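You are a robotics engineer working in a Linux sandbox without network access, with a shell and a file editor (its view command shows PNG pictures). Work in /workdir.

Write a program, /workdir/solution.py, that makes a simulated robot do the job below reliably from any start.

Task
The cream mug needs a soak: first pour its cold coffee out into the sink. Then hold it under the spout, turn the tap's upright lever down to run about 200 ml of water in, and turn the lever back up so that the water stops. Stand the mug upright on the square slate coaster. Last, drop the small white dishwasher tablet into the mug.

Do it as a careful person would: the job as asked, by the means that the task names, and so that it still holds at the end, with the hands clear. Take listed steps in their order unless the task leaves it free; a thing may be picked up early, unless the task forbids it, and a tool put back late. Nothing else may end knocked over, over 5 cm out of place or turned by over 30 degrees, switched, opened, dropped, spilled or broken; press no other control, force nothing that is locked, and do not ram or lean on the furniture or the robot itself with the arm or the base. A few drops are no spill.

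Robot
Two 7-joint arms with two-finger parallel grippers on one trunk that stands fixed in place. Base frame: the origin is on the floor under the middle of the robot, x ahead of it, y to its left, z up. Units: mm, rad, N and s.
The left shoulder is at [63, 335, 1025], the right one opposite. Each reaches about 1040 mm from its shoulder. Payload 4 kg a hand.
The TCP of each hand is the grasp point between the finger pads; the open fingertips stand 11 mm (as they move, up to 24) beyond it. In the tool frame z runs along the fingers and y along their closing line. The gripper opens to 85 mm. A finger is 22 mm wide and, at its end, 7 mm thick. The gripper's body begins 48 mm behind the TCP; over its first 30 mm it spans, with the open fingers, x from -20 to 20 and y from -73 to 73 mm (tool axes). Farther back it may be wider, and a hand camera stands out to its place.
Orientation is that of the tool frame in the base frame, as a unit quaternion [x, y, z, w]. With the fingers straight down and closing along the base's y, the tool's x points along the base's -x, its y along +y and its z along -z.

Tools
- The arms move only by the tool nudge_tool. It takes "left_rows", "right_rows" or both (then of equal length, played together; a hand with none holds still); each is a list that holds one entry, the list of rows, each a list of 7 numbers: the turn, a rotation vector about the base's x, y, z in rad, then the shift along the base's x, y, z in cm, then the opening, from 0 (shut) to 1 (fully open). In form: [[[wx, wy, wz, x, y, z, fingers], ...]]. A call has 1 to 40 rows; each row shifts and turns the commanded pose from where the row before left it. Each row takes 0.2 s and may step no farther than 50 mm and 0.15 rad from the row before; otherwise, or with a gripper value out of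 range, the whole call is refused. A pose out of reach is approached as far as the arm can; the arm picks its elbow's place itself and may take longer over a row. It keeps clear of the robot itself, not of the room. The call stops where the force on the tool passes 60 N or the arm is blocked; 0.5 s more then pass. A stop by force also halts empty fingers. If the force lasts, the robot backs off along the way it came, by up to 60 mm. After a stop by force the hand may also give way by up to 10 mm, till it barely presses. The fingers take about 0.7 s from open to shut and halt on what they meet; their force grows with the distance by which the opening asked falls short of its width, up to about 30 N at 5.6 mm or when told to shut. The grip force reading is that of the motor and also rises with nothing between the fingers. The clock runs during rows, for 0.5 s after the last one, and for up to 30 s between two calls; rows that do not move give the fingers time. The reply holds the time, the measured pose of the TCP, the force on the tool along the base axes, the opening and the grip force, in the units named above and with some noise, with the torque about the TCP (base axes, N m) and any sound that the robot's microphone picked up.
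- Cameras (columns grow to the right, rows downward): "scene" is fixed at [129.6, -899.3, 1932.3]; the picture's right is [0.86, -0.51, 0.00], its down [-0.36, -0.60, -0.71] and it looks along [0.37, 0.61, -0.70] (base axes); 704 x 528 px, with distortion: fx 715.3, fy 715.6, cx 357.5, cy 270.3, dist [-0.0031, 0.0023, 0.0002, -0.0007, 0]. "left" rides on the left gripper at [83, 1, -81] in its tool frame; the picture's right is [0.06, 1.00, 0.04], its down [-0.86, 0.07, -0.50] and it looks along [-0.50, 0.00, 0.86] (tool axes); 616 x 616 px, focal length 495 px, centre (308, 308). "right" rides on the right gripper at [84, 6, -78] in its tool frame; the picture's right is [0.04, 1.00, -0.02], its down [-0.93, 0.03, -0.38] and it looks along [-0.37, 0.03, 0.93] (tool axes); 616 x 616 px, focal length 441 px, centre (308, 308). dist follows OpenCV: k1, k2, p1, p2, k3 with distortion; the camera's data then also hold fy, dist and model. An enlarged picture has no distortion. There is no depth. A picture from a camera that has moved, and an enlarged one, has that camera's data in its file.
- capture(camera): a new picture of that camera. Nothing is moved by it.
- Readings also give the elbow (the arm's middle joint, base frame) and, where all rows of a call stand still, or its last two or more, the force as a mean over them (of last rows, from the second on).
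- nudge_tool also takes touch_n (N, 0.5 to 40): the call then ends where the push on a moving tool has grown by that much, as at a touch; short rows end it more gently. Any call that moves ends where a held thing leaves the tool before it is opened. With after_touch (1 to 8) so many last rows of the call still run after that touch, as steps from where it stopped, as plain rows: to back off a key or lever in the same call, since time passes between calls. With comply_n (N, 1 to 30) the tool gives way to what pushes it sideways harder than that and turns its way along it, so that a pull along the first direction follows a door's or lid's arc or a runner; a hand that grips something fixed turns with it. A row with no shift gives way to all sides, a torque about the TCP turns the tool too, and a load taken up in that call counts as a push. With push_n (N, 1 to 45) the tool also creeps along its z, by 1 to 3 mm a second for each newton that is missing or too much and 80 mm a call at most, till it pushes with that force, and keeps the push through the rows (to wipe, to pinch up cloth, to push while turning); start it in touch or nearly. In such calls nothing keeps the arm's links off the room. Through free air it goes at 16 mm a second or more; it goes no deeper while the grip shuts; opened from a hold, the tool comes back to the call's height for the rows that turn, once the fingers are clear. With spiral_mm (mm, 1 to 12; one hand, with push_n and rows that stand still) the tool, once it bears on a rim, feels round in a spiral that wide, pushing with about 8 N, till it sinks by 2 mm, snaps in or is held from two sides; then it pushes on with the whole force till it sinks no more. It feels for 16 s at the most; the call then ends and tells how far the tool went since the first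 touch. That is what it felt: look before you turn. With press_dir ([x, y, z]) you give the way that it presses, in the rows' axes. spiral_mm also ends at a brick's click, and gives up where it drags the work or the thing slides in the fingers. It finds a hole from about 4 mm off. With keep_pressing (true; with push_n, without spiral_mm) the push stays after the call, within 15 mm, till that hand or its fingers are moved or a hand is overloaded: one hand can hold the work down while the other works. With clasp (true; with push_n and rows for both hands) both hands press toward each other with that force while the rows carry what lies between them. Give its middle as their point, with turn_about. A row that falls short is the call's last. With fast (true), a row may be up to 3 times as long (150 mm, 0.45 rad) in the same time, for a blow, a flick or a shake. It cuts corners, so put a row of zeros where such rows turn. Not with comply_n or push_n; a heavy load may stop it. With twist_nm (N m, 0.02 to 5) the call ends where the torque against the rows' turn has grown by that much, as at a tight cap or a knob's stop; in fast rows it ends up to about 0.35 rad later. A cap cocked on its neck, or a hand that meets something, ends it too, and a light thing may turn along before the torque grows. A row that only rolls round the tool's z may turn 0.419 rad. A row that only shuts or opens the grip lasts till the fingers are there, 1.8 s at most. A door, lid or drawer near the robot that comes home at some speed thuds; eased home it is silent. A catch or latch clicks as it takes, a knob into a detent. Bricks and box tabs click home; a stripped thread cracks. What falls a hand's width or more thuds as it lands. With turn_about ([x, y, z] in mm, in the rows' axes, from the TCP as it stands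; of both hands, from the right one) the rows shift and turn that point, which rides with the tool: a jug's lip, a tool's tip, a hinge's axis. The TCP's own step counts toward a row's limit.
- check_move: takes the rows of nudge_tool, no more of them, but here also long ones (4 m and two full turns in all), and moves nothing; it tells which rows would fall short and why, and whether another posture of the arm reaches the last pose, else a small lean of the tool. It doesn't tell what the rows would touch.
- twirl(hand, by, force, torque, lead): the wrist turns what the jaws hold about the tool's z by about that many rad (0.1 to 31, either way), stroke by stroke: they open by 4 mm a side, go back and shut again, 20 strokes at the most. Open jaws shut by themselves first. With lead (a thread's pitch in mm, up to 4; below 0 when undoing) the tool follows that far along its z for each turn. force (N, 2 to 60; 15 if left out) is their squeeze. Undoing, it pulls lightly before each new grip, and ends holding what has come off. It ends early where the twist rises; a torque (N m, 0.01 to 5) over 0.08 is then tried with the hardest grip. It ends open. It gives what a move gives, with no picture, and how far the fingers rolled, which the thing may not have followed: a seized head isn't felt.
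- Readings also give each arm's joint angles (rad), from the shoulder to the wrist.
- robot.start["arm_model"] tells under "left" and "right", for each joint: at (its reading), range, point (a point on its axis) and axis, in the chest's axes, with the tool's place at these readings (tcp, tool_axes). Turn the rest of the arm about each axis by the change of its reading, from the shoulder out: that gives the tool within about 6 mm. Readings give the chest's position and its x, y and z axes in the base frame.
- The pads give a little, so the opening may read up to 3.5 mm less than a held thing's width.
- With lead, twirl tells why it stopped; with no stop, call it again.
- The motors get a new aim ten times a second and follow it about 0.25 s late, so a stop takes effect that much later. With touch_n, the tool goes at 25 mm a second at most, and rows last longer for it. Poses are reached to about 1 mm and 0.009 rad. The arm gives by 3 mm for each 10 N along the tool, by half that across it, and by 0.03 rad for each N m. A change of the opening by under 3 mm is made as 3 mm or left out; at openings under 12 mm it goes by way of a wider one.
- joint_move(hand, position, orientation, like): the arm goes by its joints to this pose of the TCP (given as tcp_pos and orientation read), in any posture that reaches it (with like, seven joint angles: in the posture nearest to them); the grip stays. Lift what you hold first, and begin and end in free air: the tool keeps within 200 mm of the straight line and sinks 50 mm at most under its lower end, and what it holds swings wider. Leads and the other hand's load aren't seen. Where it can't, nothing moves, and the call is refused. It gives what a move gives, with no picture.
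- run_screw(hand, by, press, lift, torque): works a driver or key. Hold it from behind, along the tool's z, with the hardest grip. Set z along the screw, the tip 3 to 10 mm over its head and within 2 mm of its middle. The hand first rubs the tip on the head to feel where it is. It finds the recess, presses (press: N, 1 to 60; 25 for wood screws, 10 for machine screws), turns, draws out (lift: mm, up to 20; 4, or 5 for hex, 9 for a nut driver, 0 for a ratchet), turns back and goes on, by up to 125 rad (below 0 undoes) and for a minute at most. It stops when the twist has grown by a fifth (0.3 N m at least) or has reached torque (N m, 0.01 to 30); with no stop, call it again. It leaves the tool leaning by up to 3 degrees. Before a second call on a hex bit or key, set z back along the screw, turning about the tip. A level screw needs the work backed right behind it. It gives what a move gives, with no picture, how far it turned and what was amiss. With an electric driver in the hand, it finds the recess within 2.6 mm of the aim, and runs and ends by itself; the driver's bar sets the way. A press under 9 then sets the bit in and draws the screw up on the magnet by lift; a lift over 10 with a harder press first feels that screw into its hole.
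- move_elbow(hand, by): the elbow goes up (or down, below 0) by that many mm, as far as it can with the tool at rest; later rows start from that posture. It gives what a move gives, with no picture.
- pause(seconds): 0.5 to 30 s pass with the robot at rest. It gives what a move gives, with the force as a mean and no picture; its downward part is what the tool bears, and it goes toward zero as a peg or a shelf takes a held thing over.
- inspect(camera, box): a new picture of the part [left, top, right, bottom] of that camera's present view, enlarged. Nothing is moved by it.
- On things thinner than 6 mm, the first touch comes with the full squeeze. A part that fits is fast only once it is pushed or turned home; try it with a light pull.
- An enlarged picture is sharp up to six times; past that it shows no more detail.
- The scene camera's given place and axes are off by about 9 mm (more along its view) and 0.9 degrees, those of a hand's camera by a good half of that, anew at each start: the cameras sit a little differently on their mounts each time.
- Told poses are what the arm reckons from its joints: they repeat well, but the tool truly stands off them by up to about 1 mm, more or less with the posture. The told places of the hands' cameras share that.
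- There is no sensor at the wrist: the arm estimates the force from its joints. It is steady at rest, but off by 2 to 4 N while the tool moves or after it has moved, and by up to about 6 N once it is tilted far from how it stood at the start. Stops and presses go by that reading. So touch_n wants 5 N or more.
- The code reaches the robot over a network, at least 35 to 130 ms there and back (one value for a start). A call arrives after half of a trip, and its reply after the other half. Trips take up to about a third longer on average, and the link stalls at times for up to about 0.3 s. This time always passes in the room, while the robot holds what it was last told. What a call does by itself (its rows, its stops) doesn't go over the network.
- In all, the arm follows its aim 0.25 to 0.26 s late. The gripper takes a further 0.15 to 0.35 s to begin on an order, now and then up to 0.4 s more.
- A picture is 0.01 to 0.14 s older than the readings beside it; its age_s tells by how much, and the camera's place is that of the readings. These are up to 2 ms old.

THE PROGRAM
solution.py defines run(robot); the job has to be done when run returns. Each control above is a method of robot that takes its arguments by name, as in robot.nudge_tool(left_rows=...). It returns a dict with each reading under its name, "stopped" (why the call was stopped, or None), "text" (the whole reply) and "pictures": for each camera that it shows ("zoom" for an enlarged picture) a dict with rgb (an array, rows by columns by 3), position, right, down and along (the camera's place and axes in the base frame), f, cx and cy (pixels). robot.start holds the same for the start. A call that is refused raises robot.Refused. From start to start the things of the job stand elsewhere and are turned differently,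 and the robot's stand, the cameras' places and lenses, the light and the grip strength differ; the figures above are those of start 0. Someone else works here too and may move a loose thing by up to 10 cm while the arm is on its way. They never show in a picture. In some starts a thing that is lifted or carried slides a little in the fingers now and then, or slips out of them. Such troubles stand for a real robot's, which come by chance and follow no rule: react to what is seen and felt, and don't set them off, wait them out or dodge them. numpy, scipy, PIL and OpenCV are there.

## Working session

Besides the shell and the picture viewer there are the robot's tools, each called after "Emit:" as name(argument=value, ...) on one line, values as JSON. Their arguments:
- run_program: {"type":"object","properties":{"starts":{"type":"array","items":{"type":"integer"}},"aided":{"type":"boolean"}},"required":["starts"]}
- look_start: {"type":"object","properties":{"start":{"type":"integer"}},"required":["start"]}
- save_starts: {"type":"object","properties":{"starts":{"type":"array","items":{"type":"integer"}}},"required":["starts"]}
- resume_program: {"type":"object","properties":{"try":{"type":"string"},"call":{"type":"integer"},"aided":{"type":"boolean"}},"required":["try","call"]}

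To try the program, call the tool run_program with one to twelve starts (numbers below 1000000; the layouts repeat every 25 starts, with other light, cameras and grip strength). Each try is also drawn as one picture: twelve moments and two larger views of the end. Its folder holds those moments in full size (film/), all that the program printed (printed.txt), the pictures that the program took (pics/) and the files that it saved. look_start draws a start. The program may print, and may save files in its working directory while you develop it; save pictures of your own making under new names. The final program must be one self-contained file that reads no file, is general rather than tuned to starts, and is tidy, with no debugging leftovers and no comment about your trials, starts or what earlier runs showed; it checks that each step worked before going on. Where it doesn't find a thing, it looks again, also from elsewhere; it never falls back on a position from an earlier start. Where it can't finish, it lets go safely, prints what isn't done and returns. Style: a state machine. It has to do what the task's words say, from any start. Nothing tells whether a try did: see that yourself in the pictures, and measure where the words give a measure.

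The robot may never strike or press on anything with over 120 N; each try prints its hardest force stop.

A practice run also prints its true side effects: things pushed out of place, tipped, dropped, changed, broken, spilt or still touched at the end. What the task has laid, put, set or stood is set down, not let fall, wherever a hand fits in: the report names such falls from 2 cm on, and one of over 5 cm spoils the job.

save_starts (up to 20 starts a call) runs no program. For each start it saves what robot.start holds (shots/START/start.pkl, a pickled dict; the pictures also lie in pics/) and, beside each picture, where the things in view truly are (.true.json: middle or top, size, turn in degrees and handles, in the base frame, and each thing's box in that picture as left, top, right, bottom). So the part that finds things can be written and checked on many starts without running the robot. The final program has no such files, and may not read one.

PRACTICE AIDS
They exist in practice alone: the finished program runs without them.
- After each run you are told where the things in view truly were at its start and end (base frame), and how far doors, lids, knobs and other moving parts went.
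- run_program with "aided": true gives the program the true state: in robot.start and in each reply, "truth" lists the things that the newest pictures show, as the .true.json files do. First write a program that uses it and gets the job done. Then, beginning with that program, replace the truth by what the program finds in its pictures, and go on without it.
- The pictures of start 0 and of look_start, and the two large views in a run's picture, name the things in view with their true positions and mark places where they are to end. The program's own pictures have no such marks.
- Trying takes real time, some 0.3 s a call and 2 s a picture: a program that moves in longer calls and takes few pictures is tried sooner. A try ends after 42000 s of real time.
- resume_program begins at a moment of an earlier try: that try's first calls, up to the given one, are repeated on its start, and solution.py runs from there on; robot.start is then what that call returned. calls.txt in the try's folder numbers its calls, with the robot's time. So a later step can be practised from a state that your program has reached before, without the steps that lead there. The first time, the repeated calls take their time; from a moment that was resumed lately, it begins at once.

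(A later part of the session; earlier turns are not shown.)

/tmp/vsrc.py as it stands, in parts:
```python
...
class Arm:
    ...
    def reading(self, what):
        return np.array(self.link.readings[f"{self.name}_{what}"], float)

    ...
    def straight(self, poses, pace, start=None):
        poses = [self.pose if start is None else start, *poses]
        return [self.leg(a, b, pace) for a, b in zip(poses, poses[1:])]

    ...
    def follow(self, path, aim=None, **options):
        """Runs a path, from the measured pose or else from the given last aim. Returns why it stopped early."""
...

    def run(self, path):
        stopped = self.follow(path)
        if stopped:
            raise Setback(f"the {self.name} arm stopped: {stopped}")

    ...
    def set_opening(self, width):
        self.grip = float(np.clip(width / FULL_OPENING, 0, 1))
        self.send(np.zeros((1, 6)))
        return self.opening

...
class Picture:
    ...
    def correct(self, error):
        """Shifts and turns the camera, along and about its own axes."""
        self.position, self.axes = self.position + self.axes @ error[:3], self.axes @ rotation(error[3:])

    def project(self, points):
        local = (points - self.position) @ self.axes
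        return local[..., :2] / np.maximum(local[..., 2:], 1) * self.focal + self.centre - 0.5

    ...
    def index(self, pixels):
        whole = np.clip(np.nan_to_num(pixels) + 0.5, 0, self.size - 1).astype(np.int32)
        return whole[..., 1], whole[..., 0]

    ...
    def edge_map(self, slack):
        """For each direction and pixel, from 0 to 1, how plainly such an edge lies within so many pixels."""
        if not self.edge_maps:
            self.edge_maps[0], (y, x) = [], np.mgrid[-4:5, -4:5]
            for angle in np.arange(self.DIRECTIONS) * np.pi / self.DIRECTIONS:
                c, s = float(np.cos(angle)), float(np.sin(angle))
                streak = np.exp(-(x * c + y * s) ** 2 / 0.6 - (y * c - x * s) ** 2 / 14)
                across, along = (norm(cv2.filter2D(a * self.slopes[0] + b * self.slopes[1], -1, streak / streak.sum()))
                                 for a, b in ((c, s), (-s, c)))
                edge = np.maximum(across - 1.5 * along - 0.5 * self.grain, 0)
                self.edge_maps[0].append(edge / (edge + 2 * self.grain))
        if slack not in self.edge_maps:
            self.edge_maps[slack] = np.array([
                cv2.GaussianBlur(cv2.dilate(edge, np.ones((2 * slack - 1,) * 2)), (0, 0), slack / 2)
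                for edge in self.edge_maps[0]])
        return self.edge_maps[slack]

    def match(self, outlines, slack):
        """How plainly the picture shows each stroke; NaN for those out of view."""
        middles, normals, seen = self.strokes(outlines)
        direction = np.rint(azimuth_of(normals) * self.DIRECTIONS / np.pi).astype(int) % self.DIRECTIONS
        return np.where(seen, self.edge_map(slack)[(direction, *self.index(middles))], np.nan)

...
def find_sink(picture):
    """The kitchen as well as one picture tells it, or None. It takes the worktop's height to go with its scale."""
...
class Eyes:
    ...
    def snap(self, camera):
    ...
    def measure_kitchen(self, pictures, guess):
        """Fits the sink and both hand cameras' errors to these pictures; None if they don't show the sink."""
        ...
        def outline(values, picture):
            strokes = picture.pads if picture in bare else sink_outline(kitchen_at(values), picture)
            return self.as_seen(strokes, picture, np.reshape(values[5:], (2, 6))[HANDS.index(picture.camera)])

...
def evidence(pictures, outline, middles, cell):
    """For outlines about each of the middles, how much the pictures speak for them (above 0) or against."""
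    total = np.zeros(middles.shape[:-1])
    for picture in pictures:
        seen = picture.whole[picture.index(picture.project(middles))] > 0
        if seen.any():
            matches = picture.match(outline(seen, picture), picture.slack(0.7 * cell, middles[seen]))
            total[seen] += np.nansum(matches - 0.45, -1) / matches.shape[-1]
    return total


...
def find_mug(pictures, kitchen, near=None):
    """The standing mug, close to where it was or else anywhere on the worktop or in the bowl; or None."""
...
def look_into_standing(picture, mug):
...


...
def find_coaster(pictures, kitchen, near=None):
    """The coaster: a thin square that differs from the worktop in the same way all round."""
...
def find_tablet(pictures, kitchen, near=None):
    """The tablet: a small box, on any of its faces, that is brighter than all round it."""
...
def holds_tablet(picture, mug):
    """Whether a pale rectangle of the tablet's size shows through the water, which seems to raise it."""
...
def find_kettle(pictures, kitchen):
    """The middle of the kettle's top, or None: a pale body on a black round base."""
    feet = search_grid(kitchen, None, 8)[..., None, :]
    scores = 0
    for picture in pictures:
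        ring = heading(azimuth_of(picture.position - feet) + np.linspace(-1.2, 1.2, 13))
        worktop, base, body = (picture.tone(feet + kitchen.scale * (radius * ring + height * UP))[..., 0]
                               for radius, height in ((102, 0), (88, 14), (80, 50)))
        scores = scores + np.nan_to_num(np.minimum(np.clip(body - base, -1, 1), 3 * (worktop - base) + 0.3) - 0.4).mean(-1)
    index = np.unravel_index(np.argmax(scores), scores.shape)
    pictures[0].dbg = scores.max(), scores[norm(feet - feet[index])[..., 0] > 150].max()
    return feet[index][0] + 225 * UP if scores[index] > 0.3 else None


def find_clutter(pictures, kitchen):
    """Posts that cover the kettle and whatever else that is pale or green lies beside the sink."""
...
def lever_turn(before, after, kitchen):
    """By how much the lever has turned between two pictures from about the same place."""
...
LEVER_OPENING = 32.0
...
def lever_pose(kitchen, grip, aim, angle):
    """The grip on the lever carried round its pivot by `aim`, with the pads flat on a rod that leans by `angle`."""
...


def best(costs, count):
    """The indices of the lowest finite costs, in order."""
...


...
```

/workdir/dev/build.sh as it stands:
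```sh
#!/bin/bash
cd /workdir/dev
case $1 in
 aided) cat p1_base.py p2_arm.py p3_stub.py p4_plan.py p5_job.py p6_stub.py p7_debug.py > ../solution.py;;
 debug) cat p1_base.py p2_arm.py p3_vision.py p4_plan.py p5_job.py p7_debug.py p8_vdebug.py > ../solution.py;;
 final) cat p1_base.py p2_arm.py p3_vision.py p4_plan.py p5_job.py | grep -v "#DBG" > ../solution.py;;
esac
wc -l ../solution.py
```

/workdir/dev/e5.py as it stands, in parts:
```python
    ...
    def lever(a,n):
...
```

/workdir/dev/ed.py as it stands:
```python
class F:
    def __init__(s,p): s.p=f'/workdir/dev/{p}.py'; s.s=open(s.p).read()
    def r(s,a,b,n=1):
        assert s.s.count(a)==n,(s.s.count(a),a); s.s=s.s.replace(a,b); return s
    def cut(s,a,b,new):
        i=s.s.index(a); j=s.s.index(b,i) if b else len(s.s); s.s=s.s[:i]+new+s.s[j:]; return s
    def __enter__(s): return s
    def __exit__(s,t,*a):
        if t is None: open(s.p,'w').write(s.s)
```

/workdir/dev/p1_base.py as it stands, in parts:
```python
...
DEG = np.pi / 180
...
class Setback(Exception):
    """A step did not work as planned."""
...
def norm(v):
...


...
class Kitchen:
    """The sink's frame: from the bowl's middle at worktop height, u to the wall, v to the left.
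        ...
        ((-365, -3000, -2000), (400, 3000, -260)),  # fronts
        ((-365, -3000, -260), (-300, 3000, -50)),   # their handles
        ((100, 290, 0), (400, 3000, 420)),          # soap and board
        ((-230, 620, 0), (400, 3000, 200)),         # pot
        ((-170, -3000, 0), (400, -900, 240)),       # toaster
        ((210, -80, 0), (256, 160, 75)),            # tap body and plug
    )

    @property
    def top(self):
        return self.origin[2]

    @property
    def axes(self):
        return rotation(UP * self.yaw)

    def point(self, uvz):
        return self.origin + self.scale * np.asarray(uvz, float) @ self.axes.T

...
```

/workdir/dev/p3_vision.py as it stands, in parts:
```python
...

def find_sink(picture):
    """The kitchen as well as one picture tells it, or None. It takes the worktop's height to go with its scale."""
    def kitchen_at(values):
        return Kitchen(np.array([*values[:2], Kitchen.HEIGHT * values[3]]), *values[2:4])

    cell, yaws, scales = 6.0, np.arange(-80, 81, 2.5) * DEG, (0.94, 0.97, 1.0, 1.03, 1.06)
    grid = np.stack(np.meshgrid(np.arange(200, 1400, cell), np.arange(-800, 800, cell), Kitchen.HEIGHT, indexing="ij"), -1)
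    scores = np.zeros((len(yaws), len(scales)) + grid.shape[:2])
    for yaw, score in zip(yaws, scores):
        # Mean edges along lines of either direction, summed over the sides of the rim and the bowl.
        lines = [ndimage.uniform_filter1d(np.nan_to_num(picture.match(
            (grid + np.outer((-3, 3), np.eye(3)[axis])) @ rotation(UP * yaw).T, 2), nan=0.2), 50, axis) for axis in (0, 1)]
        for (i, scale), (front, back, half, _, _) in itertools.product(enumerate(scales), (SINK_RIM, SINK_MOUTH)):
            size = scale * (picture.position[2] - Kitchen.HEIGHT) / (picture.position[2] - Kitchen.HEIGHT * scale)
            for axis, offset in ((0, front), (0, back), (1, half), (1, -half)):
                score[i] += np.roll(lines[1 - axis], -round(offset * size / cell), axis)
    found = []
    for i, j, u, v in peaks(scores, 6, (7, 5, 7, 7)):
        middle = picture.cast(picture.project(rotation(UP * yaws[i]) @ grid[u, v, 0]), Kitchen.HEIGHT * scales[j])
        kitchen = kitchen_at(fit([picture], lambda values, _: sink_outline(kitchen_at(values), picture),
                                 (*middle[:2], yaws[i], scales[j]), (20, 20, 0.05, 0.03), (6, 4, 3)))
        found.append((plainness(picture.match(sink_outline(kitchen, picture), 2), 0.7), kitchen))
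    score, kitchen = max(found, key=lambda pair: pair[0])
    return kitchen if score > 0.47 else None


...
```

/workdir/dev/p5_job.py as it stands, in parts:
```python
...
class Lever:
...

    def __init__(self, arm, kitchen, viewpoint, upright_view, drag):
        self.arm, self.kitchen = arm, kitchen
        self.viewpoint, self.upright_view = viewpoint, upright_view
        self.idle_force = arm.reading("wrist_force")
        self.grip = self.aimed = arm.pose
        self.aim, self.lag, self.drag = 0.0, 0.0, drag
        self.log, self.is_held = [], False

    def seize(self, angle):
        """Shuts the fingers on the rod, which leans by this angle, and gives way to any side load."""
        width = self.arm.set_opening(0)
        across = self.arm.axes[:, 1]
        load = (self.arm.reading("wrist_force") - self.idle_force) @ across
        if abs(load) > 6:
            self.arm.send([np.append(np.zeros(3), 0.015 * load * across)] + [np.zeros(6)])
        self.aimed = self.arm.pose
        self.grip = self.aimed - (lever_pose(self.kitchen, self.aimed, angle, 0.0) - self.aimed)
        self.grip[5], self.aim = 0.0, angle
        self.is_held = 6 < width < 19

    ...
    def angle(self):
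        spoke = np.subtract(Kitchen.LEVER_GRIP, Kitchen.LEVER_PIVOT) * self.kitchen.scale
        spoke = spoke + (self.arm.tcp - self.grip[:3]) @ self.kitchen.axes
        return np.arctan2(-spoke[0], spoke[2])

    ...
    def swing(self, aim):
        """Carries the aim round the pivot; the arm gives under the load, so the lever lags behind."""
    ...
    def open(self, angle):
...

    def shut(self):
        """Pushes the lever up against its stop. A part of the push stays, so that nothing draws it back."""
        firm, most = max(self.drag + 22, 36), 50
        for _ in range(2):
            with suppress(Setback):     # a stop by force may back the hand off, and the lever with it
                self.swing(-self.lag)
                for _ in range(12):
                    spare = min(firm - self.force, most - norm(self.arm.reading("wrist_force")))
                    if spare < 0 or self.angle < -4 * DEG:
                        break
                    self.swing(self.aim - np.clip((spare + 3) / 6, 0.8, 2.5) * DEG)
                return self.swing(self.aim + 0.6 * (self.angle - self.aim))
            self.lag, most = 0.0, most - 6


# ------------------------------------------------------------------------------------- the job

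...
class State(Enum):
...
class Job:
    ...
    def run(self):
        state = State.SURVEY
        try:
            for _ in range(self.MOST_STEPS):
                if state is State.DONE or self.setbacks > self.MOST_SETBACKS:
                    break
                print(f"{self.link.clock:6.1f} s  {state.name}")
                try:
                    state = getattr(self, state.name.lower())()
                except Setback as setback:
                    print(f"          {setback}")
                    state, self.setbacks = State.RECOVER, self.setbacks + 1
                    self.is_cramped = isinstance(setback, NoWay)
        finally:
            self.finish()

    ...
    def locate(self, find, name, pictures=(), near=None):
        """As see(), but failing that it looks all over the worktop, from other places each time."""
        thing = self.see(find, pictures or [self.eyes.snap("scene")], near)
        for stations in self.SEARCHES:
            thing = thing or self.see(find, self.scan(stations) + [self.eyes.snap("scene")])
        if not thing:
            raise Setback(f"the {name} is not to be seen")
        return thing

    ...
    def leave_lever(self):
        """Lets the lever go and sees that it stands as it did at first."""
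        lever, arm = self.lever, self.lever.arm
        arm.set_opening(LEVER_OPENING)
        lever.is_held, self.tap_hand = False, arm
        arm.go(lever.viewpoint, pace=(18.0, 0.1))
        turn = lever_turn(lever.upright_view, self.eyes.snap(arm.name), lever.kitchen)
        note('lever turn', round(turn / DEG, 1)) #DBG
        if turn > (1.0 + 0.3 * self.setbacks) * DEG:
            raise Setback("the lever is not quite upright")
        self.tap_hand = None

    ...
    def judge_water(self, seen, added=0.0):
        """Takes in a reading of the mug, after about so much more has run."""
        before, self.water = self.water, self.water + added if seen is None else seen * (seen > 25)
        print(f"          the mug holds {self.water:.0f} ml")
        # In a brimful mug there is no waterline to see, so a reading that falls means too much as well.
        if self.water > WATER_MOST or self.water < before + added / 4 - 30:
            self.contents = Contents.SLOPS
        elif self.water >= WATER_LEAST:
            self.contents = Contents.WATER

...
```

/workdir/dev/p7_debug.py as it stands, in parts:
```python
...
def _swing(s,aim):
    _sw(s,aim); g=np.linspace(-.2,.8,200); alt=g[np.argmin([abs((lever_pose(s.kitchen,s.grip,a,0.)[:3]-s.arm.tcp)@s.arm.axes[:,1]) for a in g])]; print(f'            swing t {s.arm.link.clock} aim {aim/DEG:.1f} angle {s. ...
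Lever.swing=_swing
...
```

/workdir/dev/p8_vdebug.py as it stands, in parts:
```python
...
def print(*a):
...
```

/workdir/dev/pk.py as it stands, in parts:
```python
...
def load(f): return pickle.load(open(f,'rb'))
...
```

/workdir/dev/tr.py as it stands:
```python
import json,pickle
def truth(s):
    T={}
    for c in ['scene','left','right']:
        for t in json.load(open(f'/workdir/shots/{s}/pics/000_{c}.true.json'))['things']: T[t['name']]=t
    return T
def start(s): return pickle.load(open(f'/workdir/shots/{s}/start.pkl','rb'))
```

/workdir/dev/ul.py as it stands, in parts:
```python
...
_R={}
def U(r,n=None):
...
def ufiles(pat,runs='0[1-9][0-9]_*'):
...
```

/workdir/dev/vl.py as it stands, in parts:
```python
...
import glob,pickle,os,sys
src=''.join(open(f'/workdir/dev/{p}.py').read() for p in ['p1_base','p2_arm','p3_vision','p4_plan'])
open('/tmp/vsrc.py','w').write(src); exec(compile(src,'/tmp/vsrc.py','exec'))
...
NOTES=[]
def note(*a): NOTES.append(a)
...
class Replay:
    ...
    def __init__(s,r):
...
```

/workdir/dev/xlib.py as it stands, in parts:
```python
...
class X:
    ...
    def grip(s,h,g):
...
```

```bash
cd /workdir/dev; cat > e1.py <<'E'
from ed import F
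with F('p3_vision') as f:
    f.r('''"""For each direction and pixel, from 0 to 1, how plainly such an edge lies within so many pixels."""''','''"""For each direction and pixel, from 0 to 255, how plainly such an edge lies within so many pixels."""''')
    f.r("self.edge_maps[0].append(edge / (edge + 2 * self.grain))","self.edge_maps[0].append(np.rint(255 * edge / (edge + 2 * self.grain)).astype(np.uint8))")
    f.r('''"""How plainly the picture shows each stroke; NaN for those out of view."""''','''"""How plainly the picture shows each stroke, from 0 to 1; NaN for those out of view."""''')
    f.r("self.edge_map(slack)[(direction, *self.index(middles))], np.nan)","self.edge_map(slack)[(direction, *self.index(middles))] / 255, np.nan)")
    f.cut("        seen = picture.whole[picture.index(picture.project(middles))] > 0","    return total",'''        in_view = np.argwhere(picture.whole[picture.index(picture.project(middles))])
        slack = len(in_view) and picture.slack(0.7 * cell, middles[tuple(in_view.T)])
        for first in range(0, len(in_view), 2000):
            seen = tuple(in_view[first:first + 2000].T)
            matches = picture.match(outline(seen, picture), slack)
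            total[seen] += np.nansum(matches - 0.45, -1) / matches.shape[-1]
''')
    f.r("    pictures[0].dbg = scores.max(), scores[norm(feet - feet[index])[..., 0] > 150].max()\n","")
with F('p5_job') as f:
    f.cut("    def __init__(self, arm, kitchen, viewpoint, upright_view, drag):","    def seize(",'''    def __init__(self, arm, kitchen, viewpoint, view, earlier):
        """`earlier` is the grip before this one, if that may have left the tap open."""
        self.arm, self.kitchen, self.viewpoint = arm, kitchen, viewpoint
        self.upright_view = earlier.upright_view if earlier else view
        self.drag, self.regrips = (earlier.drag, earlier.regrips + 1) if earlier else (0.0, 0)
        self.idle_force = arm.reading("wrist_force")
        self.grip = self.aimed = arm.pose
        self.aim = self.lag = 0.0
        self.log, self.is_held = [], False

''')
    f.cut("        spoke = np.subtract(Kitchen.LEVER_GRIP, Kitchen.LEVER_PIVOT)","    @property\n    def force",'''        """The lean that has the rod midway between the pads, wherever it has slid along them."""
        angles = np.arange(-5, 45, 0.05) * DEG
        spoke = self.kitchen.point(Kitchen.LEVER_GRIP) - self.kitchen.point(Kitchen.LEVER_PIVOT)
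        shifts = Rotation.from_rotvec(np.outer(angles, -self.kitchen.axes[:, 1])).apply(spoke) - spoke
        return angles[np.argmin(np.abs((self.grip[:3] + shifts - self.arm.tcp) @ self.arm.axes[:, 1]))]

''')
    f.cut("    def shut(self):","# ------------------------------------------------------------------------------------- the job",'''    def press_home(self):
        """Pushes the lever on in ever smaller steps, until it is upright or stalls at its stop."""
        upright = -2 * DEG if self.regrips else 0.0     # a lever that was gripped leaning is less well known
        for _ in range(14):
            before, spare = self.angle, 56 - norm(self.arm.reading("wrist_force"))
            if before < upright or (spare < 4 and before < DEG):
                return
            step = min(0.8 * max(before, 0) + np.clip(spare / 12, 0.4, 2) * DEG, 3 * DEG)
            self.swing(self.aim - step)
            if self.angle < DEG and before - self.angle < 0.1 * step and self.force > max(self.drag + 20, 34):
                return

    def shut(self):
        """Turns the lever up against its stop. A part of the push stays, so that nothing draws it back."""
        for _ in range(2):
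            with suppress(Setback):     # a stop by force may back the hand off, and the lever with it
                self.swing(min(self.aim, DEG - self.lag))
                self.press_home()
                return self.swing(self.aim + 0.6 * (self.angle - self.aim))
            self.lag = 0.0

    def let_go(self):
        self.arm.set_opening(LEVER_OPENING)
        self.is_held = False
        self.arm.run(self.arm.straight([self.viewpoint], (18.0, 0.1)), aim=self.aimed)


''')
    f.r('''viewpoint,
                           self.lever.upright_view if self.tap_hand else pictures[-1], self.lever.drag if self.lever else 0)''','''viewpoint, pictures[-1],
                           self.tap_hand and self.lever)''')
    f.cut("        lever, arm = self.lever, self.lever.arm\n        arm.set_opening(LEVER_OPENING)","        note('lever turn'",'''        lever, self.tap_hand = self.lever, self.lever.arm
        lever.let_go()
        turn = lever_turn(lever.upright_view, self.eyes.snap(lever.arm.name), lever.kitchen)
''')
    f.r("(1.0 + 0.3 * self.setbacks) * DEG","(0.9 + 0.4 * lever.regrips) * DEG")
    f.r("seen * (seen > 25)","seen * (seen > 50)")
    f.r("state, self.setbacks = State.RECOVER, self.setbacks + 1","state, self.setbacks = State.RECOVER, self.setbacks + setback.weight")
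    f.r('''raise Setback(f"the {name} is not to be seen")''','''raise Lost(f"the {name} is not to be seen")''')
with F('p2_arm') as f:
    f.r('''    def run(self, path):
        stopped = self.follow(path)''','''    def run(self, path, aim=None):
        stopped = self.follow(path, aim)''')
with F('p7_debug') as f:
    f.r("g=np.linspace(-.2,.8,200); alt=g[np.argmin([abs((lever_pose(s.kitchen,s.grip,a,0.)[:3]-s.arm.tcp)@s.arm.axes[:,1]) for a in g])]; ","")
    f.r(" alt {alt/DEG:.1f}","")
E
python3 e1.py; cat p1_base.py; cat vl.py | head -60
```

```text
"""Soak the mug: pour its coffee out, run in 200 ml of water, stand it on the coaster, add the tablet.

Units are mm, rad, N and s. A pose is the array (x, y, z, azimuth, pitch, roll) of a TCP in the
base frame: the fingers point along the azimuth and dip by the pitch, and with no roll the hand
camera is on top. The job itself is the state machine in class Job, at the end of the file.
"""
import copy
import itertools
import time
from contextlib import suppress
from dataclasses import dataclass, replace
from enum import Enum, auto

import cv2
import numpy as np
from scipy import ndimage
from scipy.spatial.transform import Rotation

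DEG = np.pi / 180
UP = np.array([0.0, 0.0, 1.0])
HANDS = ("left", "right")
FULL_OPENING = 85.0


class Setback(Exception):
    """A step did not work as planned."""


class NoWay(Setback):
    """No clear path was found."""


# ---------------------------------------------------------------------------------- geometry

def norm(v):
    return np.sqrt(np.einsum("...i,...i", v, v))


def unit(v):
    return v / np.maximum(norm(v), 1e-9)[..., None]


def wrap(angle):
    return (angle + np.pi) % (2 * np.pi) - np.pi


def rotation(vector):
    return cv2.Rodrigues(np.asarray(vector, float))[0]


def turn_between(axes_from, axes_to):
    return Rotation.from_matrix(axes_to @ np.swapaxes(axes_from, -1, -2)).as_rotvec()


def heading(azimuth):
    return np.stack([np.cos(azimuth), np.sin(azimuth), np.zeros_like(azimuth)], -1)


def azimuth_of(v):
    return np.arctan2(v[..., 1], v[..., 0])


def combinations(*values):
    """Every combination of the given values, as one array for each argument."""
    return np.array(list(itertools.product(*values)), float).T


def make_pose(position, azimuth, pitch, roll=0.0):
    position = np.asarray(position, float)
    return np.stack(np.broadcast_arrays(*np.moveaxis(position, -1, 0), azimuth, pitch, roll), -1)


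def tool_axes(pose):
    """The tool's x, y and z axes as the columns of a matrix."""
    ahead, pitch, roll = heading(pose[..., 3]), pose[..., 4:5], pose[..., 5:6]
    z = ahead * np.cos(pitch) - UP * np.sin(pitch)
    x = ahead * np.sin(pitch) + UP * np.cos(pitch)
    y = np.cross(z, x)
    return np.stack([x * np.cos(roll) + y * np.sin(roll), y * np.cos(roll) - x * np.sin(roll), z], -1)


def moved(pose, shift=0.0, back=0.0, roll=0.0):
    """The pose shifted in the base frame, drawn back along the fingers and rolled about them."""
    pose = np.array(pose, float)
    pose[..., :3] += shift - back * tool_axes(pose)[..., 2]
    pose[..., 5] += roll
    return pose


def from_tool(pose, points):
    return pose[..., None, :3] + points @ np.swapaxes(tool_axes(pose), -1, -2)


def box_distance(points, low, high):
    outside = np.maximum(np.asarray(low) - points, points - np.asarray(high))
    return norm(np.maximum(outside, 0)) + np.minimum(outside.max(-1), 0)


def post_distance(points, top, radius):
    """Distance to an upright cylinder, given by the middle of its top."""
    side, above = norm(points[..., :2] - top[:2]) - radius, points[..., 2] - top[2]
    return np.hypot(np.maximum(side, 0), np.maximum(above, 0)) + np.minimum(np.maximum(side, above), 0)


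def ball_gap(balls, others):
    """The least gap between two sets of balls (x, y, z, radius)."""
    a, b = balls[..., :, None, :], others[..., None, :, :]
    return (norm(a[..., :3] - b[..., :3]) - a[..., 3] - b[..., 3]).min((-1, -2))


# ------------------------------------------------------------------------------ the workplace

@dataclass
class Kitchen:
    """The sink's frame: from the bowl's middle at worktop height, u to the wall, v to the left.

    The constants are the proportions of the fittings at scale 1; place, turn and scale are measured.
    """
    origin: np.ndarray
    yaw: float
    scale: float

    HEIGHT, FRONT, WALL = 909.0, -318.0, 310.0
    BOWL_HALF, BOWL_CORNER, BOWL_DEPTH = (185.0, 168.0), 45.0, 170.0
    OUTLET = (43.0, 0.0, 211.0)
    COLUMN_U, ARCH_Z, TUBE = 233.0, 256.0, 12.0
    LEVER_PIVOT, LEVER_GRIP = (233.0, -64.5, 53.0), (233.0, -64.5, 138.0)
    LEVER_ROD = ((233.0, -62.3, 76.0), (233.0, -65.7, 158.0))
    FIXED_BOXES = (
        ((-60, -3000, 520), (400, 3000, 2000)),     # wall cupboards
        ((-365, -3000, -2000), (400, 3000, -260)),  # fronts
        ((-365, -3000, -260), (-300, 3000, -50)),   # their handles
        ((100, 290, 0), (400, 3000, 420)),          # soap and board
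        ((-230, 620, 0), (400, 3000, 200)),         # pot
        ((-170, -3000, 0), (400, -900, 240)),       # toaster
        ((210, -80, 0), (256, 160, 75)),            # tap body and plug
    )

    @property
    def top(self):
        return self.origin[2]

    @property
    def axes(self):
        return rotation(UP * self.yaw)

    def point(self, uvz):
        return self.origin + self.scale * np.asarray(uvz, float) @ self.axes.T

    def local(self, points):
        return (points - self.origin) @ self.axes / self.scale

    def clearance(self, points):
        """Distance from the points to the furniture and the tap (without its lever)."""
        p = self.local(points)
        u, v, z = np.moveaxis(p, -1, 0)
        core = np.array(self.BOWL_HALF) - self.BOWL_CORNER
        in_bowl = self.BOWL_CORNER - box_distance(p[..., :2], -core, core)
        aside = np.maximum(np.maximum(in_bowl + 0.08 * np.minimum(z, 0), self.FRONT - u), 0)
        worktop = np.where(aside > 0, np.hypot(aside, np.maximum(z, 0)), z)
        bend = (self.COLUMN_U - self.OUTLET[0]) / 2
        across = u - self.OUTLET[0] - bend
        ring = np.hypot(across, np.maximum(z - self.ARCH_Z, 0)) - bend
        under = np.where(across < 0, np.maximum(self.OUTLET[2] - z, 0), 0)
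        gaps = [worktop, z + self.BOWL_DEPTH, self.WALL - u, np.sqrt(ring ** 2 + v ** 2 + under ** 2) - self.TUBE]
        gaps += [box_distance(p, low, high) for low, high in self.FIXED_BOXES]
        return self.scale * np.min(gaps, 0)


@dataclass
class Mug:
    foot: np.ndarray    # middle of its underside
    handle: float       # azimuth
    scale: float

    RADIUS, BORE, HEIGHT, FLOOR = 39.0, 34.8, 95.0, 5.5
    LIP, BEAD = 38.15, 2.1      # the lip is a ring of this radius and half thickness
    HANDLE = ((44, 76), (56, 78), (67, 71), (72, 56), (67, 40), (56, 28), (45, 22))   # out from the axis, up

    @property
    def rim(self):
        return self.foot + UP * self.HEIGHT * self.scale

    @property
    def radius(self):
        return self.RADIUS * self.scale

    def handle_points(self, azimuth):
        """The handle's middle line, from the foot, for any array of azimuths."""
        out, up = self.scale * np.array(self.HANDLE, float).T
        return heading(np.asarray(azimuth))[..., None, :] * out[:, None] + UP * up[:, None]

    def posts(self):
        return [(self.rim, self.radius), (self.rim + self.scale * (60 * heading(self.handle) - 10 * UP), 18.0)]


@dataclass
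class Block:
    """A box that lies flat on the worktop."""
    top: np.ndarray     # middle of its upper face
    yaw: float          # azimuth of its first side
    size: np.ndarray

    def posts(self):
        return [(self.top, norm(self.size[:2]) / 2)]


COASTER_SIZE = np.array([98.0, 98.0, 6.0])
TABLET_SIZE = np.array([26.0, 36.0, 16.0])


@dataclass
class Obstacles:
    kitchen: Kitchen
    posts: list                 # loose things, as upright cylinders (top, radius)
    balls: np.ndarray = None    # the other arm
    margin: float = 28.0        # what paths are to keep from them all

    def gap(self, balls):
        points = balls[..., :3]
        gaps = [self.kitchen.clearance(points)] + [post_distance(points, *post) for post in self.posts]
        gap = (np.min(gaps, 0) - balls[..., 3]).min(-1)
        return gap if self.balls is None else np.minimum(gap, ball_gap(balls, self.balls))


"""offline vision lab"""
import glob,pickle,os,sys
src=''.join(open(f'/workdir/dev/{p}.py').read() for p in ['p1_base','p2_arm','p3_vision','p4_plan'])
open('/tmp/vsrc.py','w').write(src); exec(compile(src,'/tmp/vsrc.py','exec'))
from pk import load,rd,get
NOTES=[]
def note(*a): NOTES.append(a)
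from mont import mont
from tr import truth,start
np.set_printoptions(precision=1,suppress=True,linewidth=200)
RUNS=['9.0']+[f'13.{s}' for s in (1,3,4,5,7,8,9,12,13,20)]
def tool(st,h): return np.array(st[h+'_tcp_pos'],float),Rotation.from_quat(st[h+'_orientation']).as_matrix()
def tk(T):
    k=T['sink bowl']; return Kitchen(np.array([*k['centre'][:2],k['foot_top_z'][1]],float),(k['yaw']+90)*DEG,(k['size'][0]+k['size'][1])/727)
def tmug(T):
    m=T['mug']; a=m['yaw']*DEG; c=np.array(m['centre'])-heading(a)*(m['size'][0]-m['size'][1])/2
    return Mug(np.array([c[0],c[1],m['centre'][2]-m['size'][2]/2]),a,m['size'][2]/95)
def tblock(T,n):
    m=T.get(n); return m and Block(np.array([*m['centre'][:2],m['centre'][2]+m['size'][2]/2]),m['yaw']*DEG,np.array(m['size']))
def files(pat,runs=None):
    return [f for r in (runs or RUNS) for f in sorted(glob.glob(f'{rd(r)}/s[0-9]*{pat}.pkl'))]
def tag(f): return f.split('/')[-2].replace('_start','.').lstrip('0')+':'+f.split('/')[-1][1:3]
def draw(p,outs,label='',box=None,z=1):
    im=p.rgb[...,::-1].copy(); im[p.free==0]=(im[p.free==0]*0.8+[50,0,0]).astype(np.uint8); o=np.zeros(2)
    if box is not None:
        c,h=box; o=np.round(np.array(c)-h); im=cv2.warpAffine(im,np.float32([[1,0,-o[0]],[0,1,-o[1]]]),(2*int(h),2*int(h)))
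        if z>20: z=z/im.shape[0]
    im=cv2.resize(im,None,fx=z,fy=z,interpolation=cv2.INTER_CUBIC)
    for out,col in zip(outs,[(0,255,0),(255,0,255),(255,255,0),(0,0,255)]):
        for a,b in (p.project(out)-o+0.5)*z-0.5:
            if np.isfinite([a,b]).all() and np.abs([a,b]).max()<1e4: cv2.line(im,tuple((a*16).astype(int)),tuple((b*16).astype(int)),col,1,cv2.LINE_AA,4)
    cv2.putText(im,label,(4,16),0,0.55,(255,255,0),1,cv2.LINE_AA); return im
def padcal(r):
    fn=f'/tmp/cal_{r}.pkl'
    if os.path.exists(fn): return load(fn)
    C={}
    def out(v,p): return p.t+(pad_outline(p.w)@rotation(v[3:]).T+v[:3])@p.R.T
    for n in (1,3):
        ps=[]
        for k in (0,1):
            d=get(r,n+k); p=Picture(d['pic']); h=d['name']; p.t,p.R=tool(d['state'],h); p.w=d['state'][h+'_opening']; ps.append(p)
        g=combinations(np.arange(-10,11,1.5),np.arange(-9,10,1.),np.arange(-12,13,1.5)).T
        sc=sum(plainness(p.match(p.t+(pad_outline(p.w)+g[:,None,None])@p.R.T,3)) for p in ps); v=g[np.argmax(sc-0.0003*(g**2).sum(1))]
        for _ in (0,1): v=fit(ps,out,[*v[:3],0,0,0],[5,5,5,.01,.01,.01])
        Q=rotation(v[3:]); C[h]=(((p.position-p.t)@p.R-v[:3])@Q,Q.T@p.R.T@p.axes)
    pickle.dump(C,open(fn,'wb')); return C
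def pic(f,cal=None):
    d=load(f); p=Picture(d['pic']); p.d=d; p.T=d.get('truth'); h=p.name=d['name']; p.tag=tag(f)
    if h!='scene':
        t,R=p.t,p.R=tool(d['state'],h); c,A=(cal or padcal)(p.tag.split(':')[0])[h]; p.position=t+R@c; p.axes=R@A; p.w=d['state'][h+'_opening']
        for b in finger_bodies(p.w): p=p.without(t+b@R.T)
    return p
class Replay:
    class Refused(Exception): pass
    def __init__(s,r):
        s.start=load(rd(r)+'/start.pkl'); s.cur=None; s.link=Link(s); s.arms={h:Arm(s.link,h) for h in HANDS}; s.eyes=Eyes(s.link,s.arms); s.r=r
    def capture(s,camera): return s.start if s.cur is None else {'pictures':{camera:s.cur['pic']}}
    def pic(s,f):
        if isinstance(f,int): f=glob.glob(f'{rd(s.r)}/s{f:02d}_*.pkl')[0]
        d=s.cur=load(f); s.link.readings.update(d['state'])
```

```bash
cd /workdir/dev; cat > e1.py <<'E'
from ed import F
with F('p1_base') as f:
    f.r('''    """A step did not work as planned."""
''','''    """A step did not work as planned."""
    weight = 1      # how much of the job's patience it uses up
''')
    f.r('''    """No clear path was found."""
''','''    """No clear path was found."""


class Lost(Setback):
    """A search from all sides did not find a thing."""
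    weight = 4
''')
E
python3 e1.py; cat > mem.py <<'E'
from ul import *
import resource,time
def rss(t): print(t,resource.getrusage(0).ru_maxrss//1024,'MB',round(time.time()-t0,1))
t0=time.time(); r='15.102'; rss('start')
p=U(r,1); k=find_sink(p); rss('sink')
ps=[U(r,n) for n in (3,4,5,6)]
from ul import _R
e=_R[r].eyes; k2=e.measure_kitchen(ps,k); rss('kitchen'); print(k2, U(r,7).k); del ps
ps=[U(r,n) for n in (7,8,9,2)]; ps[-1].correct(e.errors['scene'] if 0 else load(glob.glob(rd(r)+'/s07*')[0])['errors']['scene'])
m=find_mug(ps,k2); rss('mug'); find_clutter(ps,k2); rss('clutter'); find_tablet(ps,k2); rss('tab'); find_coaster(ps,k2); rss('coaster')
for n in NOTES: print(*n)
E
python3 mem.py; grep -m8 "kitchen\|mug False\|tablet False\|coaster False" ../runs/015_start102/log.txt | cut -c1-220
```

```text
start 78 MB 0.0
sink 544 MB 4.5
               . kitchen [0.74, 0.74, 0.81, 0.8, 0.78, 0.77, 0.84, 0.83] [-0.2  5.9 -1.4  0.  -0.   0.6 -1.6  4.7 -0.   0.  -0.  -1.9  6.2  4.5  0.  -0.  -0. ]
               . mug False [(8, 0.63, array([-180., -232.,    0.])), (2, 0.27, array([-264., -137.,    0.]))]
               . tablet False [(35, 0.74, array([-174., -574.,   16.])), (7, 0.46, array([  69., -540.,   26.])), (4, 0.49, array([-175., -570.,   26.])), (0, 0.44, array([  73., -544.,   16.]))]
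               . coaster False [(42, 1.0, array([  -7., -457.,    6.])), (7, 0.73, array([ 118., -540.,    6.])), (-2, 0.5, array([244., 241.,   6.]))]
               . coaster False [(1, 0.58, array([265., 241.,   6.])), (-1, 0.51, array([244., 238.,   6.])), (-2, 0.47, array([244., 241.,   6.]))]
               . kitchen [750.7  37.3 934. ] -1.6572993345636706 1.0188915696407046Traceback (most recent call last):
  File "/workdir/dev/mem.py", line 8, in <module>
    e=_R[r].eyes; k2=e.measure_kitchen(ps,k); rss('kitchen'); print(k2, U(r,7).k); del ps
                     ~~~~~~~~~~~~~~~~~^^^^^^
  File "/tmp/vsrc.py", line 944, in measure_kitchen
    outlines = np.array([kitchen_at(values).point(SINK_STROKES[:136:2]) for values in tries])
                         ~~~~~~~~~~^^^^^^^^
  File "/tmp/vsrc.py", line 936, in kitchen_at
    return Kitchen(guess.origin + values[:3], guess.yaw + values[3], guess.scale + values[4])
                   ^^^^^^^^^^^^
AttributeError: 'NoneType' object has no attribute 'origin'
```

```bash
cd /workdir/dev; head -24 ../runs/015_start102/log.txt | cut -c1-150; grep -c "spot_sink" ../runs/01[45]*/log.txt
```

```text
   0.0 s  SURVEY
               . snap 1 scene survey-spot_sink
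               . snap 2 left survey-spot_sink
               . snap 3 scene survey
            to a viewpoint: left #0/10 at [-236.  134.  343.] az -36 pitch 30 err 1.2 q [-0.  -0.2  0.   1.7 -0.8  0.9  1. ]
               . snap 4 left survey-look_at
            to a viewpoint: left #0/10 at [-262.   67.  345.] az -21 pitch 30 err 0.8 q [-0.3 -0.3 -0.5  1.8 -0.4  0.6  0.3]
               . snap 5 left survey-look_at
            to a viewpoint: right #0/10 at [-219.  -95.  365.] az 29 pitch 30 err 0.4 q [-0.4 -0.1 -0.8  1.6 -0.2  0.6  0.1]
               . snap 6 right survey-look_at
            to a viewpoint: right #0/10 at [-235.  -32.  365.] az 14 pitch 30 err 0.6 q [-1.1 -0.3 -1.5  1.4  0.   0.7 -0.4]
               . snap 7 right survey-look_at
               . kitchen [0.74, 0.74, 0.81, 0.8, 0.78, 0.77, 0.84, 0.83] [-0.2  5.9 -1.4  0.  -0.   0.6 -1.6  4.7 -0.   0.  -0.  -1.9  6.2  4.5  0.  -
            to a viewpoint: right #0/20 at [-164. -380.  332.] az 17 pitch 40 err 0.7 q [-0.5 -0.  -0.2  1.5 -0.5  0.9  0.7]
               . snap 8 right survey-scan-look_at
            to a viewpoint: right #0/20 at [-261. -325.  325.] az 5 pitch 50 err 1.1 q [-0.5 -0.2 -0.5  1.6 -0.2  1.1  0.1]
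               . snap 9 right survey-scan-look_at
            to a viewpoint: right #0/20 at [-196. -457.  333.] az -32 pitch 40 err 1.5 q [-0.8 -0.1 -0.9  1.5  0.5  1.  -0.8]
               . snap 10 right survey-scan-look_at
               . mug False [(8, 0.63, array([-180., -232.,    0.])), (2, 0.27, array([-264., -137.,    0.]))]
               . tablet False [(35, 0.74, array([-174., -574.,   16.])), (7, 0.46, array([  69., -540.,   26.])), (4, 0.49, array([-175., -570.,   26.
               . coaster False [(42, 1.0, array([  -7., -457.,    6.])), (7, 0.73, array([ 118., -540.,    6.])), (-2, 0.5, array([244., 241.,   6.]))
  60.8 s  PICK_MUG
            to the mug: left #0/12 at [-232. -101.  156.] az -68 pitch 20 err 0.7 q [ 0.5  0.4  0.3  2.  -1.8  1.   2.3]
../runs/014_start0/log.txt:1
../runs/014_start13/log.txt:1
../runs/014_start5/log.txt:1
../runs/015_start101/log.txt:1
../runs/015_start102/log.txt:2
../runs/015_start103/log.txt:1
../runs/015_start104/log.txt:1
../runs/015_start106/log.txt:1
../runs/015_start107/log.txt:1
../runs/015_start108/log.txt:1
../runs/015_start109/log.txt:1
../runs/015_start110/log.txt:1
../runs/015_start111/log.txt:1
../runs/015_start112/log.txt:1
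../runs/015_start114/log.txt:1
```

```bash
cd /workdir/dev; cat > e1.py <<'E'
from ed import F
with F('p3_vision') as f:
    f.r('''    return best(np.where(scores == ndimage.maximum_filter(scores, size), -scores, np.inf), count)''','''    tops = np.argwhere(scores == ndimage.maximum_filter(scores, size))
    return [tuple(tops[i]) for i, in best(-scores[tuple(tops.T)], count)]''')
    f.r("scores = np.zeros((len(yaws), len(scales)) + grid.shape[:2])","scores = np.zeros((len(yaws), len(scales)) + grid.shape[:2], np.float32)")
E
python3 e1.py; sed -i 's/U(r,1)/U(r,2)/; s/(3,4,5,6)/(4,5,6,7)/; s/U(r,7).k/U(r,8).k/; s/(7,8,9,2)/(8,9,10,3)/; s/s07/s08/' mem.py; python3 mem.py
```

```text
start 78 MB 0.0
sink 591 MB 4.4
kitchen 591 MB 8.5
Kitchen(origin=array([750.7,  37.3, 934. ]), yaw=np.float64(-0.028925330079247115), scale=np.float64(1.0188915696407046)) Kitchen(origin=array([750.7,  37.3, 934. ]), yaw=np.float64(-0.028925330079247115), scale=np.float64(1.0188915696407046))
mug 591 MB 11.2
clutter 591 MB 11.5
tab 591 MB 15.1
coaster 591 MB 19.1
kitchen [0.74, 0.74, 0.81, 0.8, 0.78, 0.77, 0.84, 0.83] [-0.2  5.9 -1.4  0.  -0.   0.6 -1.6  4.7 -0.   0.  -0.  -1.9  6.2  4.5  0.  -0.  -0. ]
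mug False [(8, 0.63, array([-180., -232.,    0.])), (2, 0.27, array([-264., -137.,    0.]))]
tablet False [(35, 0.74, array([-174., -574.,   16.])), (7, 0.46, array([  69., -540.,   26.])), (4, 0.49, array([ 201., -715.,   16.])), (4, 0.48, array([ 217., -720.,   36.]))]
coaster False [(42, 1.0, array([  -7., -457.,    6.])), (7, 0.73, array([ 118., -540.,    6.])), (-2, 0.5, array([244., 241.,   6.]))]
```

```bash
cd /workdir/dev; cat > e1.py <<'E'
from ed import F
with F('p3_vision') as f:
    f.cut("    tops = np.argwhere(scores ==","\n\ndef find_sink",'''    tops = np.flatnonzero(scores == ndimage.maximum_filter(scores, size))
    return [np.unravel_index(tops[i], scores.shape) for i, in best(-scores.flat[tops], count)]
''')
E
python3 e1.py; python3 mem.py | head -7; cat > a3.py <<'E'
from ul import *
for f in ufiles('*gauge_standing*')+ufiles('check_mug-look_at'):
    p=U(f); m=find_mug([p],p.k,p.mug)
    if m is None: print(p.tag,'none'); continue
    del NOTES[:]
    i=look_into_standing(p,m); print(p.tag,p.file[4:30],NOTES[-1],holds_tablet(p,m) if 'check' in f else '')
E
python3 a3.py; cat mk2.sh
```

```text
start 79 MB 0.0
sink 341 MB 4.1
kitchen 394 MB 8.1
Kitchen(origin=array([750.7,  37.3, 934. ]), yaw=np.float64(-0.028925330079247115), scale=np.float64(1.0188915696407046)) Kitchen(origin=array([750.7,  37.3, 934. ]), yaw=np.float64(-0.028925330079247115), scale=np.float64(1.0188915696407046))
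mug 394 MB 10.9
clutter 394 MB 11.3
tab 394 MB 14.8
14.5:24 left_fill_standing-gauge_s ('inside', np.float64(0.89), np.float64(0.72), array([-0.2,  0.1, -1. ]), array([-0.,  0.]), 148, np.float32(0.22)) 
14.5:28 left_fill_standing-gauge_s ('inside', np.float64(0.89), np.float64(0.67), array([ 0.1,  0. , -0.1]), array([0., 0.]), 199, np.float32(0.19)) 
15.106:30 right_recover-gauge_standi ('inside', np.float64(0.83), np.float64(0.51), array([-0.2, -0. , -0.1]), array([-0., -0.]), 145, np.float32(0.12)) 
15.106:34 left_fill_standing-gauge_s ('inside', np.float64(0.86), np.float64(0.64), array([ 0.1, -0.1,  0.1]), array([0., 0.]), 210, np.float32(0.15)) 
15.107:39 left_fill_standing-gauge_s ('inside', np.float64(0.78), np.float64(0.56), array([-0.5,  0.3, -2.6]), array([ 0., -0.]), 146, np.float32(0.19)) 
15.107:43 left_fill_standing-gauge_s ('inside', np.float64(0.78), np.float64(0.54), array([-0.4,  0.2, -2.5]), array([ 0., -0.]), 198, np.float32(0.18)) 
14.0:45 right_check_mug-look_at.pk ('inside', np.float64(0.89), np.float64(0.68), array([ 0.1, -0. ,  0.1]), array([ 0., -0.]), 203, np.float32(0.23)) False
14.0:50 right_check_mug-look_at.pk ('inside', np.float64(0.88), np.float64(0.69), array([ 0.1, -0. , -0.3]), array([ 0., -0.]), 229, np.float32(0.28)) True
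14.13:57 right_check_mug-look_at.pk ('inside', np.float64(0.89), np.float64(0.65), array([ 0.3, -0.1,  0.5]), array([-0., -0.]), 206, np.float32(0.24)) False
14.13:62 right_check_mug-look_at.pk ('inside', np.float64(0.89), np.float64(0.68), array([0.4, 0. , 0.5]), array([ 0., -0.]), 227, np.float32(0.28)) True
14.5:39 left_check_mug-look_at.pkl ('inside', np.float64(0.93), np.float64(0.76), array([ 0.5, -0.3,  0.9]), array([0., 0.]), 199, np.float32(0.26)) False
14.5:42 left_check_mug-look_at.pkl ('inside', np.float64(0.93), np.float64(0.77), array([ 0.3, -0.3,  0.7]), array([ 0., -0.]), 199, np.float32(0.26)) False
14.5:48 left_check_mug-look_at.pkl ('inside', np.float64(0.93), np.float64(0.75), array([ 0.3, -0.1,  0.4]), array([ 0., -0.]), 224, np.float32(0.26)) True
15.102:48 right_check_mug-look_at.pk ('inside', np.float64(0.9), np.float64(0.72), array([ 0.3, -0.1,  0.7]), array([-0., -0.]), 233, np.float32(0.23)) False
15.102:53 right_check_mug-look_at.pk ('inside', np.float64(0.9), np.float64(0.73), array([ 0.4, -0.1,  0.7]), array([-0., -0.]), 255, np.float32(0.21)) True
15.103:45 right_check_mug-look_at.pk ('inside', np.float64(0.92), np.float64(0.72), array([0.2, 0.1, 0.6]), array([ 0., -0.]), 190, np.float32(0.25)) False
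15.103:50 right_check_mug-look_at.pk ('inside', np.float64(0.92), np.float64(0.74), array([0.3, 0. , 0.6]), array([ 0., -0.]), 213, np.float32(0.28)) True
15.104:55 right_check_mug-look_at.pk ('inside', np.float64(0.91), np.float64(0.71), array([ 0.2, -0. ,  0.4]), array([-0., -0.]), 199, np.float32(0.22)) False
15.104:60 right_check_mug-look_at.pk ('inside', np.float64(0.91), np.float64(0.73), array([ 0.3, -0. ,  0.6]), array([ 0., -0.]), 222, np.float32(0.21)) True
15.106:45 left_check_mug-look_at.pkl ('inside', np.float64(0.93), np.float64(0.76), array([ 1.4, -0.4,  3. ]), array([0., 0.]), 209, np.float32(0.26)) False
15.106:50 left_check_mug-look_at.pkl ('inside', np.float64(0.93), np.float64(0.76), array([ 1.4, -0.4,  3. ]), array([0., 0.]), 231, np.float32(0.24)) True
15.114:45 right_check_mug-look_at.pk ('inside', np.float64(0.91), np.float64(0.76), array([0.3, 0.1, 0.6]), array([-0., -0.]), 203, np.float32(0.28)) False
15.114:50 right_check_mug-look_at.pk ('inside', np.float64(0.91), np.float64(0.76), array([0.3, 0.2, 0.8]), array([-0., -0.]), 226, np.float32(0.27)) True
#!/bin/bash
cd /workdir/dev; export OMP_NUM_THREADS=1
timeout 570 python3 mock.py "list($1)[0::2]" > /tmp/m1.txt 2>&1 & timeout 570 python3 mock.py "list($1)[1::2]" > /tmp/m2.txt 2>&1; wait
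cat /tmp/m1.txt /tmp/m2.txt | sort -n | cut -c1-230
```

```bash
cd /workdir/dev; ./mk2.sh "[0,5,6,13]"; ./build.sh debug
```

```text
0 yaw 1 t 279 cpu 15 picks 3 jm 5 br 0 M 3146 gap 27 short 1 water 201 right az 40 pitch 0   The job is done. []
5 yaw 40 t 278 cpu 18 picks 3 jm 4 br 0 M 3195 gap 11 short 1 water 201 left az 40 pitch 0  STAND The job is done. []
6 yaw 43 t 264 cpu 14 picks 3 jm 5 br 0 M 2881 gap 28 short 0 water 201 left az 40 pitch 0  STAND The job is done. []
13 yaw -5 t 267 cpu 16 picks 3 jm 5 br 1 M 3065 gap 24 short 0 water 200 right az 43 pitch 0   The job is done. []
2471 ../solution.py
```

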